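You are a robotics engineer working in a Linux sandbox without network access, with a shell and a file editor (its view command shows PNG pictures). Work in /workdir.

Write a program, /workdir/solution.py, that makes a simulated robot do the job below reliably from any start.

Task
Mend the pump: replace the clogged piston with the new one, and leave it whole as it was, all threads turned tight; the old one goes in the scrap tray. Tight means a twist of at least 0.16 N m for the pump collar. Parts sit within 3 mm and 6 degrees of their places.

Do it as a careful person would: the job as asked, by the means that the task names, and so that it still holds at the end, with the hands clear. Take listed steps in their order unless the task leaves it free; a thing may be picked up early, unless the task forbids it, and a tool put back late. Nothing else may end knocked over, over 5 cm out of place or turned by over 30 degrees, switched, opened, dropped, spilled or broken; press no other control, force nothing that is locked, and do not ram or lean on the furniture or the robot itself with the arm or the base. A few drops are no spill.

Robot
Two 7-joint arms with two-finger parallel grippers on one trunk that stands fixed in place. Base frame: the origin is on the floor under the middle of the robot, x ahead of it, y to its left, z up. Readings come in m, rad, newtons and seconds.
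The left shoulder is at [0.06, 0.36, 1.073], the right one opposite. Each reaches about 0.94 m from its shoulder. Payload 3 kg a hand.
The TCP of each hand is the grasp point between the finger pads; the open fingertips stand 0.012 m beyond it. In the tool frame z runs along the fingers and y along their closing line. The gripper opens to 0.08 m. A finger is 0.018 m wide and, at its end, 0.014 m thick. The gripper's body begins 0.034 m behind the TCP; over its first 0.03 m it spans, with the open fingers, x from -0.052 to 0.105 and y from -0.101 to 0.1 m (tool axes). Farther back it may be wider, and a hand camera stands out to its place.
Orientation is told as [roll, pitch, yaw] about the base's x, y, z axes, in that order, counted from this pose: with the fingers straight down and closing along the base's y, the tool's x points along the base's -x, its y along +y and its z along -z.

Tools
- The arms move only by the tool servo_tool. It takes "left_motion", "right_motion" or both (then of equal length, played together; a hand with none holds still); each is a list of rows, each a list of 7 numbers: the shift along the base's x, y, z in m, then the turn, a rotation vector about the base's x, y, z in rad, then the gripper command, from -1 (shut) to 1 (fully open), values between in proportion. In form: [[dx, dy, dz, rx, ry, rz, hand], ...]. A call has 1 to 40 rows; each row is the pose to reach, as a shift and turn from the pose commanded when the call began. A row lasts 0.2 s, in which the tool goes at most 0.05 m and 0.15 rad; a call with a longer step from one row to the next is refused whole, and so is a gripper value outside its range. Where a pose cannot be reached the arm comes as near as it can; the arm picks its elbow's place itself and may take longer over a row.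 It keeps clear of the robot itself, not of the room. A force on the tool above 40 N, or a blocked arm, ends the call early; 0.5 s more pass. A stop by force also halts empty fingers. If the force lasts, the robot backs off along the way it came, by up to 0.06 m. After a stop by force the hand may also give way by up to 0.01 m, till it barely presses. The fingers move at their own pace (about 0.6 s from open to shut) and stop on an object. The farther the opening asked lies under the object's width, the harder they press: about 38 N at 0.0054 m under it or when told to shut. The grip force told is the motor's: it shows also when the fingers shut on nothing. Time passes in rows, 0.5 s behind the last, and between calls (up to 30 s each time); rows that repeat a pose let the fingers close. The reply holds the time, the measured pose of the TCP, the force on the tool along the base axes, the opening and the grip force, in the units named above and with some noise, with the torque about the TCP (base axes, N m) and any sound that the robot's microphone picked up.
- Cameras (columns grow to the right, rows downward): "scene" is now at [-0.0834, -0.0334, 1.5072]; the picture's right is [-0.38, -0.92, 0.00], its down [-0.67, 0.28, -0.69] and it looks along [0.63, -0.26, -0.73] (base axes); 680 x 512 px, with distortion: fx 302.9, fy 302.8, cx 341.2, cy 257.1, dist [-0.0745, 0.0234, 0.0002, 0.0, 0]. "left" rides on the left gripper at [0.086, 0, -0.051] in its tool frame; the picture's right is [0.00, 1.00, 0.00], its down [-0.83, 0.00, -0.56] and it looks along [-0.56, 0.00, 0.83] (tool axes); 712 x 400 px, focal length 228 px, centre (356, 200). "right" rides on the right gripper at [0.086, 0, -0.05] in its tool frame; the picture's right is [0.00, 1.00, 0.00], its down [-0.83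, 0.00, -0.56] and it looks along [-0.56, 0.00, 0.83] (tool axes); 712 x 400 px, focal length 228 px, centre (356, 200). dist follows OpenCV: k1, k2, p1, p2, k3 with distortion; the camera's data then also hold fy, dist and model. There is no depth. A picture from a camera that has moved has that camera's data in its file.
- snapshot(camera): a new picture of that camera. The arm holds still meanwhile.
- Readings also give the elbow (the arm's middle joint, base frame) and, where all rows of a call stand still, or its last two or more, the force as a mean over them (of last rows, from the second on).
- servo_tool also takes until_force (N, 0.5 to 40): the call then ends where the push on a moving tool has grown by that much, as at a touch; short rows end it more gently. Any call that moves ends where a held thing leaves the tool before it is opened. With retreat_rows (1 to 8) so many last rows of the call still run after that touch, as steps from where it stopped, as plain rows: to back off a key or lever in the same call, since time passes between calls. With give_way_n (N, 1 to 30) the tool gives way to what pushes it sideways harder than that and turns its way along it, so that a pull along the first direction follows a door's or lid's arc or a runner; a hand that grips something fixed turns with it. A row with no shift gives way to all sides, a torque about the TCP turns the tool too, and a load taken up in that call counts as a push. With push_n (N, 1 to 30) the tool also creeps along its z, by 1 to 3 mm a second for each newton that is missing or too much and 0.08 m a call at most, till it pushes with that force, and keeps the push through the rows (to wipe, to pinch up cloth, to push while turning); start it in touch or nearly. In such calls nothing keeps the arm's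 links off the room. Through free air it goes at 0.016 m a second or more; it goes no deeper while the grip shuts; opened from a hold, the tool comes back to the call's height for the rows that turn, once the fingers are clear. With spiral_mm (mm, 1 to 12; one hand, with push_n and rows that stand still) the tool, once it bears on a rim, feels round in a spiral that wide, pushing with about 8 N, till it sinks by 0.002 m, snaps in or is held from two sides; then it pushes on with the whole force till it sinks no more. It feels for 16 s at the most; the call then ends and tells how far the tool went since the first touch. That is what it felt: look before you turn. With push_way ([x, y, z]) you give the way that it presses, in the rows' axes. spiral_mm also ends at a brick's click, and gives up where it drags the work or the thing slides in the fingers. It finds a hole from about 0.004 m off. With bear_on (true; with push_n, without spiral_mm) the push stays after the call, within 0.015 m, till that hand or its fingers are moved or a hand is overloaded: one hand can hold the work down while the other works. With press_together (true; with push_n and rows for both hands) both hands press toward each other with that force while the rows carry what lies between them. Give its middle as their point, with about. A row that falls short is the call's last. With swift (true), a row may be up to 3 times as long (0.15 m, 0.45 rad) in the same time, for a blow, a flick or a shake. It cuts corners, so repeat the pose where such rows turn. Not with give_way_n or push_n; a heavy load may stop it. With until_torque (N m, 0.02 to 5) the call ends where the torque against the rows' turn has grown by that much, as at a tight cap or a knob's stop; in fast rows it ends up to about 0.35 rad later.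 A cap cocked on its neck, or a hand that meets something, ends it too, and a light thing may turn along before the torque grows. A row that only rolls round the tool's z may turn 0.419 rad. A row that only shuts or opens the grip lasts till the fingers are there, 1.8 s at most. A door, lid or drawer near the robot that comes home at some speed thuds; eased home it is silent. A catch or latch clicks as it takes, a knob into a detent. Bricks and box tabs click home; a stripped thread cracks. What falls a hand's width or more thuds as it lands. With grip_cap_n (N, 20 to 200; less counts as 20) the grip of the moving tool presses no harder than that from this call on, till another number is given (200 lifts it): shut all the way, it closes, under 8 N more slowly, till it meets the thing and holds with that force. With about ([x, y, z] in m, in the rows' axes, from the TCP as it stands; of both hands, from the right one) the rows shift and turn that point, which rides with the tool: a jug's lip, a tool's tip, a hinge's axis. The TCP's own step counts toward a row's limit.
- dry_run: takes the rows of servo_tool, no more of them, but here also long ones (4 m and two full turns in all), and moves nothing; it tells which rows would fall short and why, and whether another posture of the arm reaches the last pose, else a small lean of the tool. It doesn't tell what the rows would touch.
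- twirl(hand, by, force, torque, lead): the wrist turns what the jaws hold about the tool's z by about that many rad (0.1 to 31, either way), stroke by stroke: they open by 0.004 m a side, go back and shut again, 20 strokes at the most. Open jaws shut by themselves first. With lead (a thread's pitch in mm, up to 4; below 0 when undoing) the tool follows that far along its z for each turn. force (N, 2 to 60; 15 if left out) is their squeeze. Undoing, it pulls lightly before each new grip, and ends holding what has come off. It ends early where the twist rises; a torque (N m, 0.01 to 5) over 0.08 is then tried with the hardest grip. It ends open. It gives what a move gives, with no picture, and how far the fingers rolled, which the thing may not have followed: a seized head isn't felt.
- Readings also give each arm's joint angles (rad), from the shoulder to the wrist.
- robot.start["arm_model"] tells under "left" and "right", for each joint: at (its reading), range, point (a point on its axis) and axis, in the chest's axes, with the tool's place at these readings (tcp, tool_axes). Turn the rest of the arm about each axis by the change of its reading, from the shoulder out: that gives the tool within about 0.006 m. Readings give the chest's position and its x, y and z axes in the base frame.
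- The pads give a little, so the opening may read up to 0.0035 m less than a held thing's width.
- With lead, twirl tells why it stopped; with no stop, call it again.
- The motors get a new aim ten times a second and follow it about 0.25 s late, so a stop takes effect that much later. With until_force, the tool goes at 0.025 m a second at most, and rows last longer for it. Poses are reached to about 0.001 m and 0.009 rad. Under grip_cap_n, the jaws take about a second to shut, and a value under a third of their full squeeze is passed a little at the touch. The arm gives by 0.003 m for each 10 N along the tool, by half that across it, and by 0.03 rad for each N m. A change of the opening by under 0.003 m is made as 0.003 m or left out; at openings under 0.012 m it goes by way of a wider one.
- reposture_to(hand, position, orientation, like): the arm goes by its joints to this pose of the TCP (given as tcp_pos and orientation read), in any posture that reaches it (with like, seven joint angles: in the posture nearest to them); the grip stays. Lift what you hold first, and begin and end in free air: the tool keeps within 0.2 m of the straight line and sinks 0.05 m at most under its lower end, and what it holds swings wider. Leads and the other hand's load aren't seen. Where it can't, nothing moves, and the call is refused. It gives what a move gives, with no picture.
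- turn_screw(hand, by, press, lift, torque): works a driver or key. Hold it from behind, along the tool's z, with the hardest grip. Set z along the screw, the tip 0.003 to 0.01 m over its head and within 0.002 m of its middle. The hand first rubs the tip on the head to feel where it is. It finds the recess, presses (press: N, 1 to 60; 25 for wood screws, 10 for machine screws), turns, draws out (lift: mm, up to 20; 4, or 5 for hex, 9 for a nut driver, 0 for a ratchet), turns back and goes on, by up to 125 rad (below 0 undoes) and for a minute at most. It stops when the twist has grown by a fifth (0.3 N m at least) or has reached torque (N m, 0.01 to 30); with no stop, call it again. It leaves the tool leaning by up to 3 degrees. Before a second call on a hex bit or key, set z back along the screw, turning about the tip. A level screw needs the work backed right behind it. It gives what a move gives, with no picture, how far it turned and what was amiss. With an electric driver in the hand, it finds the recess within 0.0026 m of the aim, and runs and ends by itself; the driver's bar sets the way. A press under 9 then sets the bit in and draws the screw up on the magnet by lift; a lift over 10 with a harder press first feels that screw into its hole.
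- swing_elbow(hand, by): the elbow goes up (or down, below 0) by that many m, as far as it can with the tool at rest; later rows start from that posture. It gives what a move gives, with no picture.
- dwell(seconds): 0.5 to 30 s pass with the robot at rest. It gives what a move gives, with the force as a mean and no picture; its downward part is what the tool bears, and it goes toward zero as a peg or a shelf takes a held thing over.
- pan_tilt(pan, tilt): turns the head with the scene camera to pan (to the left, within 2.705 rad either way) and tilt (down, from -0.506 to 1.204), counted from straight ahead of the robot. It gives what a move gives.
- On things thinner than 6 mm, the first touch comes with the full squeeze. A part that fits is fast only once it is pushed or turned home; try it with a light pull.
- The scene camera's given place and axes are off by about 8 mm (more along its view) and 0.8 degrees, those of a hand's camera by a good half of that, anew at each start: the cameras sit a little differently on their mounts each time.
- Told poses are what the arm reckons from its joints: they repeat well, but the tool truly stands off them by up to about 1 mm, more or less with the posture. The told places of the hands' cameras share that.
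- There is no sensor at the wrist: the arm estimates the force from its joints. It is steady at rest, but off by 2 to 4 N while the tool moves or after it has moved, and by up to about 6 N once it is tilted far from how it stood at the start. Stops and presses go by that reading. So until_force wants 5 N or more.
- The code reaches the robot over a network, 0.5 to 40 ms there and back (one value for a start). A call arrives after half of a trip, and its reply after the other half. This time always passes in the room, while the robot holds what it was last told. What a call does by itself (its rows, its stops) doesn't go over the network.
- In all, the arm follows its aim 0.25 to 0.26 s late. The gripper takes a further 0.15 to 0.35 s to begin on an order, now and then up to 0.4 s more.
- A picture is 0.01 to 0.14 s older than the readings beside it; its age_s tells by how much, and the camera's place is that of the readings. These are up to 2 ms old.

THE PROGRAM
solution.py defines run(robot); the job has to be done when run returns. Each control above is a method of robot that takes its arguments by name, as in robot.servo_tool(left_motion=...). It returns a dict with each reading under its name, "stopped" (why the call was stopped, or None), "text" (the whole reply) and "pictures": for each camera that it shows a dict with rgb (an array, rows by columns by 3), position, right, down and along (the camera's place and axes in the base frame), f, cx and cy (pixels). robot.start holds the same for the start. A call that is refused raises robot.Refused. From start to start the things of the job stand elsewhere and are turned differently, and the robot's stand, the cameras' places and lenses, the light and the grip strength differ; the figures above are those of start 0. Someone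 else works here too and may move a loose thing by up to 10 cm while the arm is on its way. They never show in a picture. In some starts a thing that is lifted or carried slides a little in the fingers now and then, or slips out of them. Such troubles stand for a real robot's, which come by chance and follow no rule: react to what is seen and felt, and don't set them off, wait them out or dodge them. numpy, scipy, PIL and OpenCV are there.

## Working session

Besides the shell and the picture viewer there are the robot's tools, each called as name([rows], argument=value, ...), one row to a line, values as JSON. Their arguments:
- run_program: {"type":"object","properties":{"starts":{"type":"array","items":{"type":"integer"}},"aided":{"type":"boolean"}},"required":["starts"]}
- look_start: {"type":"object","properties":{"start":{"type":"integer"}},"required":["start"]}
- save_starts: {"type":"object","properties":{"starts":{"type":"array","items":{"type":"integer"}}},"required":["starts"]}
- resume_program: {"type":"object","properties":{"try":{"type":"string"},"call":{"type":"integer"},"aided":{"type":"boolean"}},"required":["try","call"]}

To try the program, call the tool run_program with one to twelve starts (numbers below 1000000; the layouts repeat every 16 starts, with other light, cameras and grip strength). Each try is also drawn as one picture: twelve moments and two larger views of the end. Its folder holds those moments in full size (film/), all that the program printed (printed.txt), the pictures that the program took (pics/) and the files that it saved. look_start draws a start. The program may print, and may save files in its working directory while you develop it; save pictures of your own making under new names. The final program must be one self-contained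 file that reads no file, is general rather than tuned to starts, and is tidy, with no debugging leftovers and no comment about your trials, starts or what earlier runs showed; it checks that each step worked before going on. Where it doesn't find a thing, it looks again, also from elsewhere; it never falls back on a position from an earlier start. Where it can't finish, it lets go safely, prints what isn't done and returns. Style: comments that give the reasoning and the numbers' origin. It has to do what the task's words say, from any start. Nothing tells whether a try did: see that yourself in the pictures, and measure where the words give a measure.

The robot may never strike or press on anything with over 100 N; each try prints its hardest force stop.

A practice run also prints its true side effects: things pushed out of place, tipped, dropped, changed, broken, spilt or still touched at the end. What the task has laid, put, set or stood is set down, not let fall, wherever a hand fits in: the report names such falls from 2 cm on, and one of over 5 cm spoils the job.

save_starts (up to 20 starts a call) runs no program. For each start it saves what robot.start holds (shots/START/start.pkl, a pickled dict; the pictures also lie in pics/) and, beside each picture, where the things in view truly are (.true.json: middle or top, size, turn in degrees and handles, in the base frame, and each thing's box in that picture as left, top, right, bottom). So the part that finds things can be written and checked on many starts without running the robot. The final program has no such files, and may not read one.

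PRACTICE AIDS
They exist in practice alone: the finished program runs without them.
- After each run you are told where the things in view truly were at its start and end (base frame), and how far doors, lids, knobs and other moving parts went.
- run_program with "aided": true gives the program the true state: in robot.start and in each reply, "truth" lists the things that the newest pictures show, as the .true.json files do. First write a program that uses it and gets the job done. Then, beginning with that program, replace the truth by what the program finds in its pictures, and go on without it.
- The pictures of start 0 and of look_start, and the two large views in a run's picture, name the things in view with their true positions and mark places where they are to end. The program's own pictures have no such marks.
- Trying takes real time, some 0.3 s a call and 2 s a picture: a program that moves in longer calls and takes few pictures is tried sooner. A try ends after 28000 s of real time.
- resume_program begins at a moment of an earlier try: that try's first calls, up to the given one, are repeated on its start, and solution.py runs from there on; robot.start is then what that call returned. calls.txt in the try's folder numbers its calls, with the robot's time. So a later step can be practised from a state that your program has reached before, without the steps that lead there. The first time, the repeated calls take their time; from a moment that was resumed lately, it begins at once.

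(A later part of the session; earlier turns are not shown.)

View /workdir/runs/042_start70486/film.png

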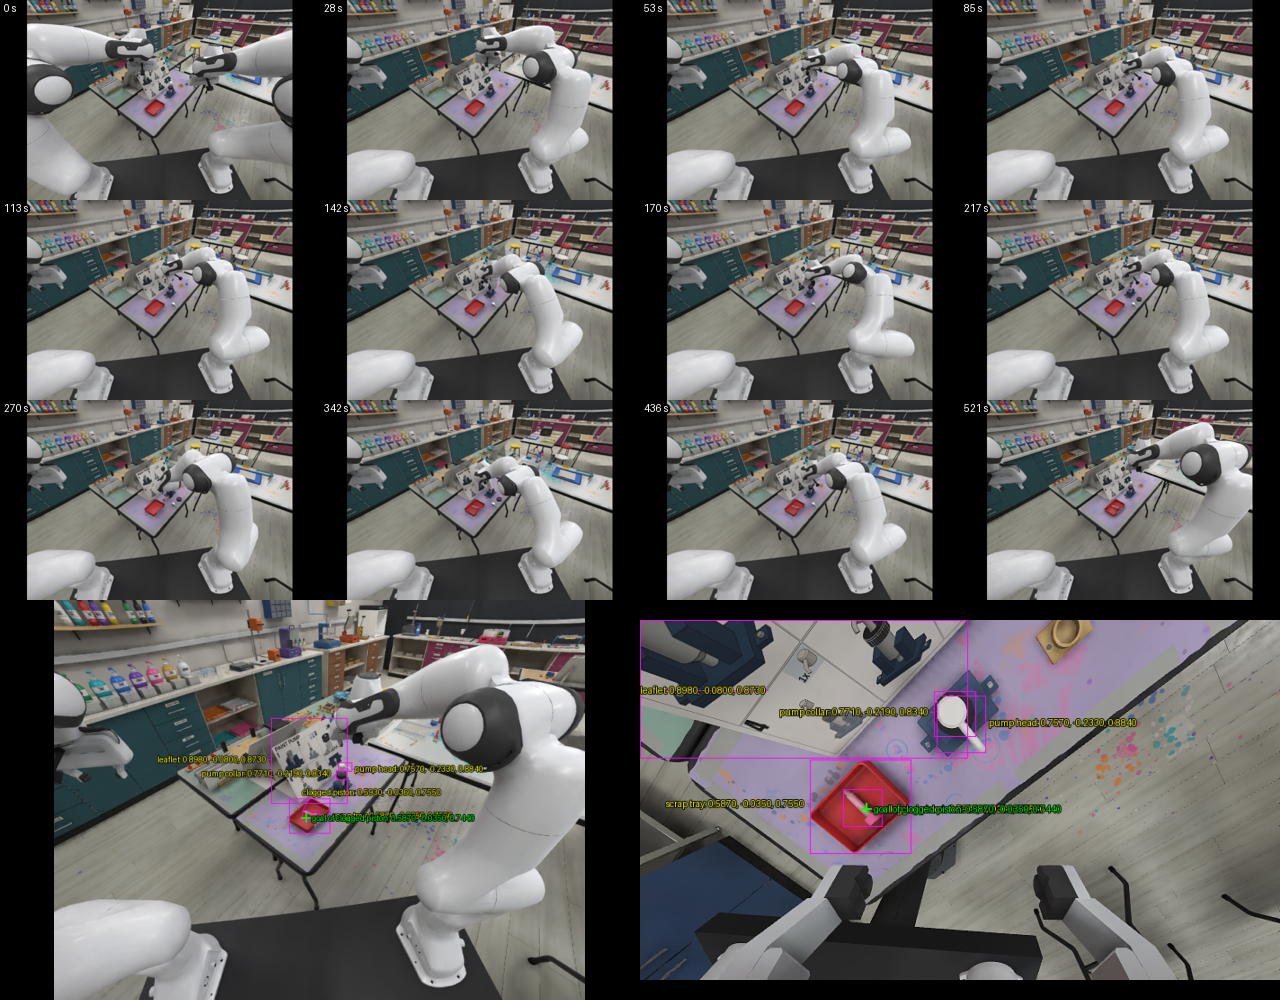

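```bash
cd /workdir; python3 -c "
import cv2,glob,numpy as np
ims=[]
for d in sorted(glob.glob('runs/042_start*')):
    a=cv2.imread(d+'/film.png')[620:980,640:1280].copy()
    cv2.putText(a,d[-5:],(540,350),0,0.8,(0,255,255),2);ims.append(a)
cv2.imwrite('v/ends042.png',np.vstack([np.hstack(ims[i:i+3]) for i in range(0,12,3)]))
"; grep -n -A32 "def tighten" solution.py; md5sum solution.py runs/042_start70401/solution.py
```

```text
1569:    def tighten_collar(self):
1570-        scene, arm, collar = self.scene, self.arm, self.scene.collar
1571-        palm, lead = self.reach_round_collar(), PITCH * self.STROKE / (2 * np.pi)
1572-        first = np.mean(arm.YAWS) + self.STROKE / 2
1573-        # Quick strokes till 2 mm short of the seat, as they cannot stop at once; the rest gently.
1574-        to_go = min(collar.T[2, 3] - scene.seat(collar)[2, 3], 3 * PITCH)
1575-        for _ in range(int((to_go - 0.002) / lead)):
1576-            self.take_collar(palm + lead + 0.0015, first)
1577-            if arm.shift(-(lead + 0.0007) * Z, -self.STROKE, until_torque=0.4):
1578-                break
1579-        for _ in range(5):
1580-            self.take_collar(palm + PITCH + 0.001, first)
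1581-            stopped = arm.heed(self.robot.twirl(hand="right", by=6, force=30, lead=1000 * PITCH, torque=self.TWIST))
1582-            arm.gap = FULLY_OPEN
1583-            # The proof: with the deepest, hardest grip a further turn is stopped by the twist.
1584-            if stopped:
1585-                self.take_collar(palm + 0.001, np.mean(arm.YAWS))
1586-                self.tight = arm.shift(roll=-0.3, pace=0.02, until_torque=self.TWIST)
1587-                if self.tight:
1588-                    break
1589-        collar.T = scene.seat(collar)
1590-        arm.fingers(FULLY_OPEN)
1591-        arm.shift(self.hand.HOVER * Z, step=0.01)
1592-        if not (scene.check(collar, [scene.look()]) and self.is_home(collar) and self.tight):
1593-            collar.T = scene.seat(collar)
1594-            self.unscrew_collar()  # it has gone on crooked: off with it, and on again
1595-
1596-    def press_on_head(self):
1597-        scene, hand, arm, head = self.scene, self.hand, self.arm, self.scene.head
1598-        self.snapped = self.inspected = False
1599-        hand.fetch(head, [scene.spout], straight=True)
1600-        # With the tip in its socket it stops 2 mm short of home, and snaps in from about 15 N on.
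1601-        hand.place([raised(scene.spout, 0.002)], TIP - head.seat)
3a0aa7d0531fe323a8fb9cd0849e84fa  solution.py
3a0aa7d0531fe323a8fb9cd0849e84fa  runs/042_start70401/solution.py
```

View /workdir/v/ends042.png

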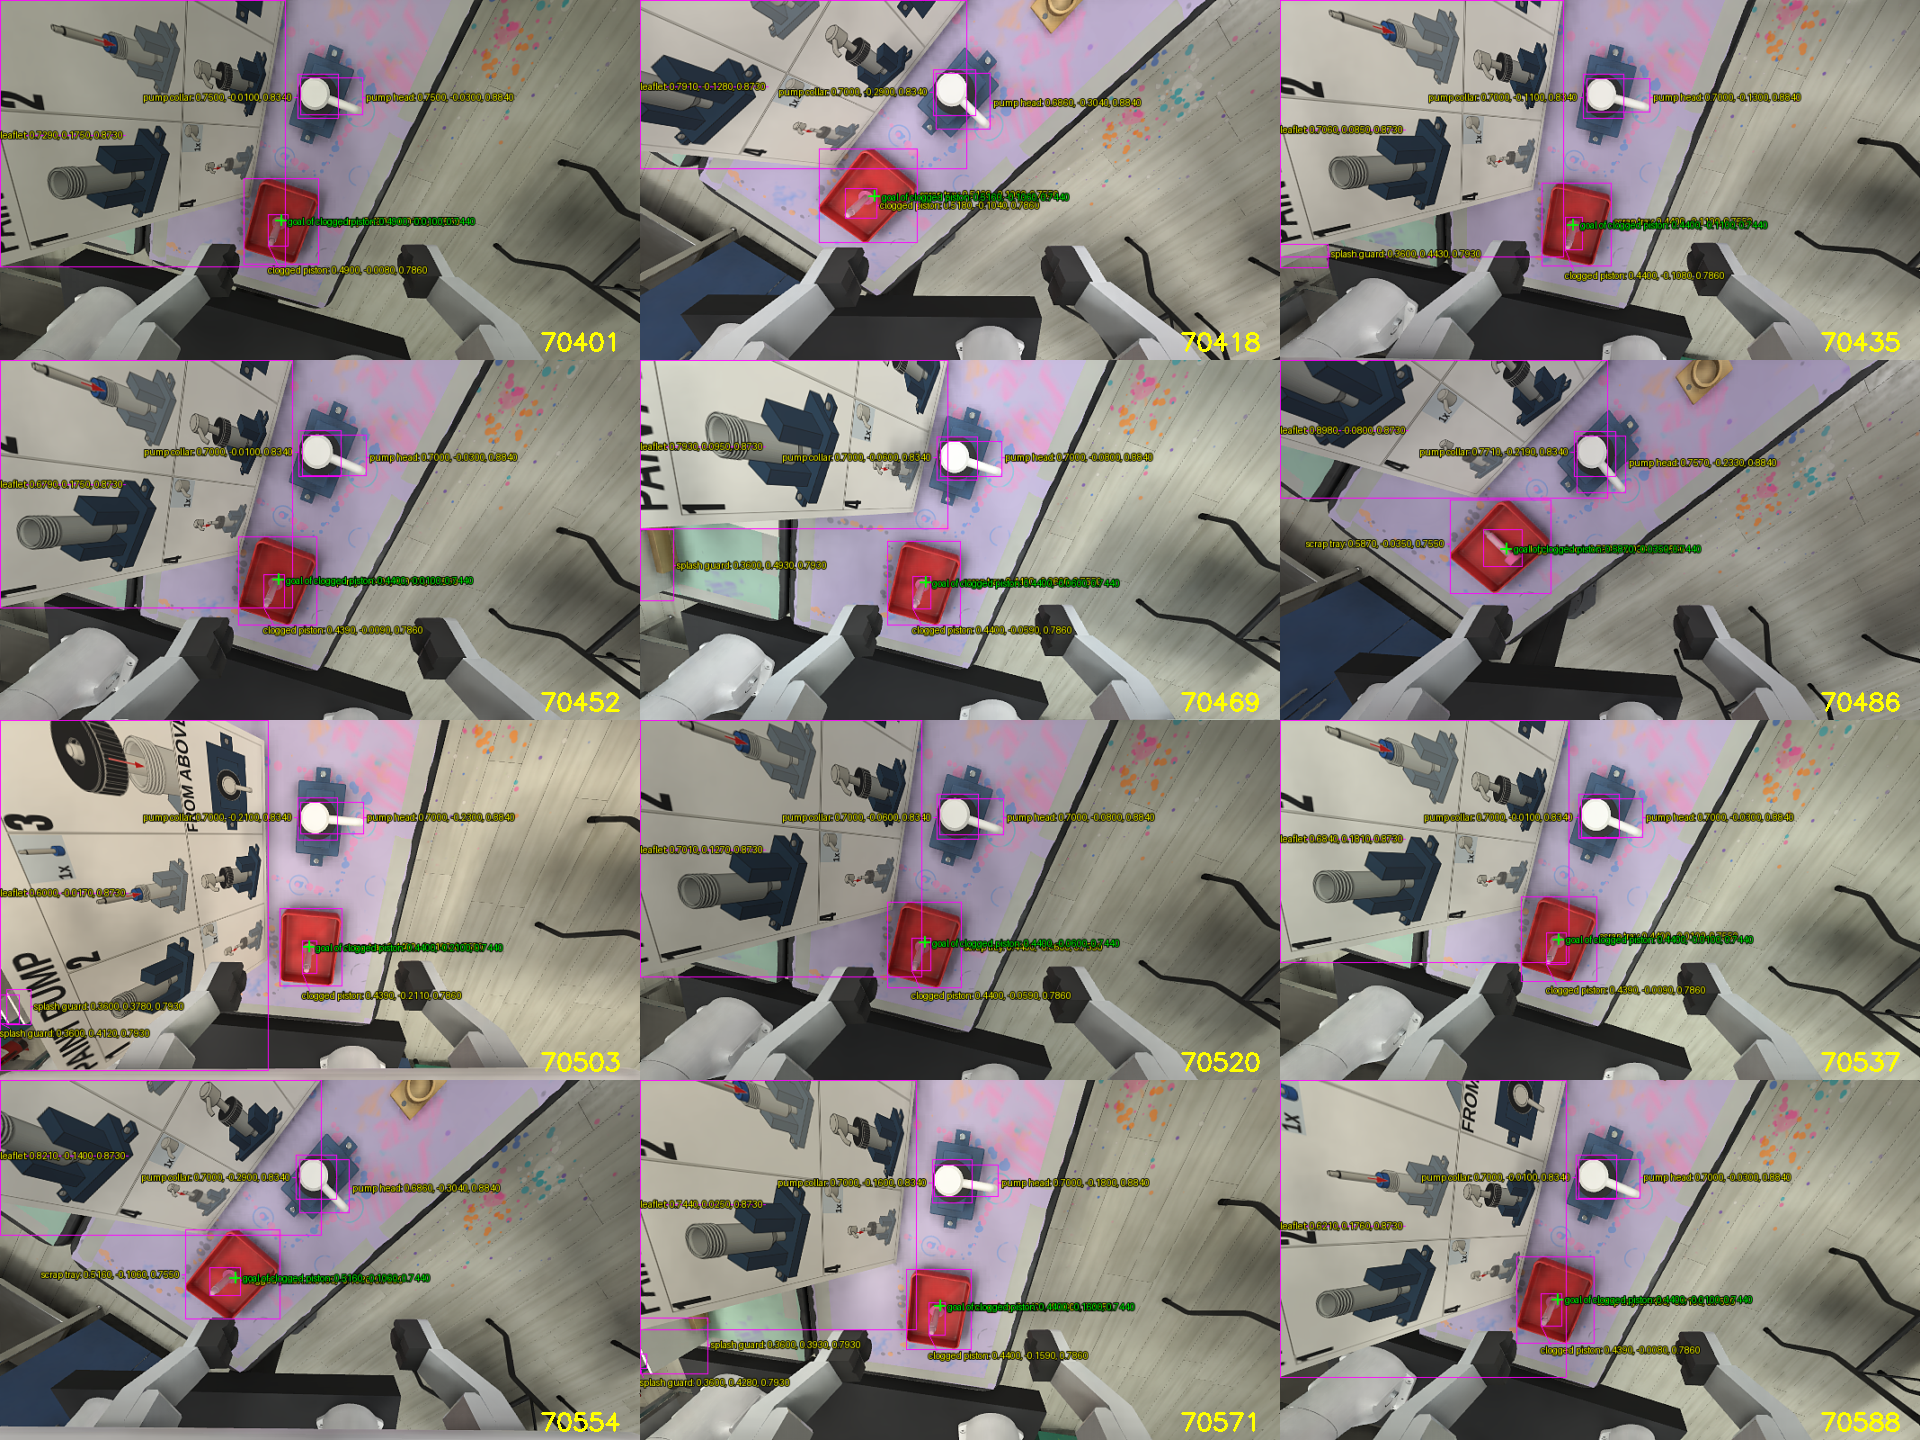

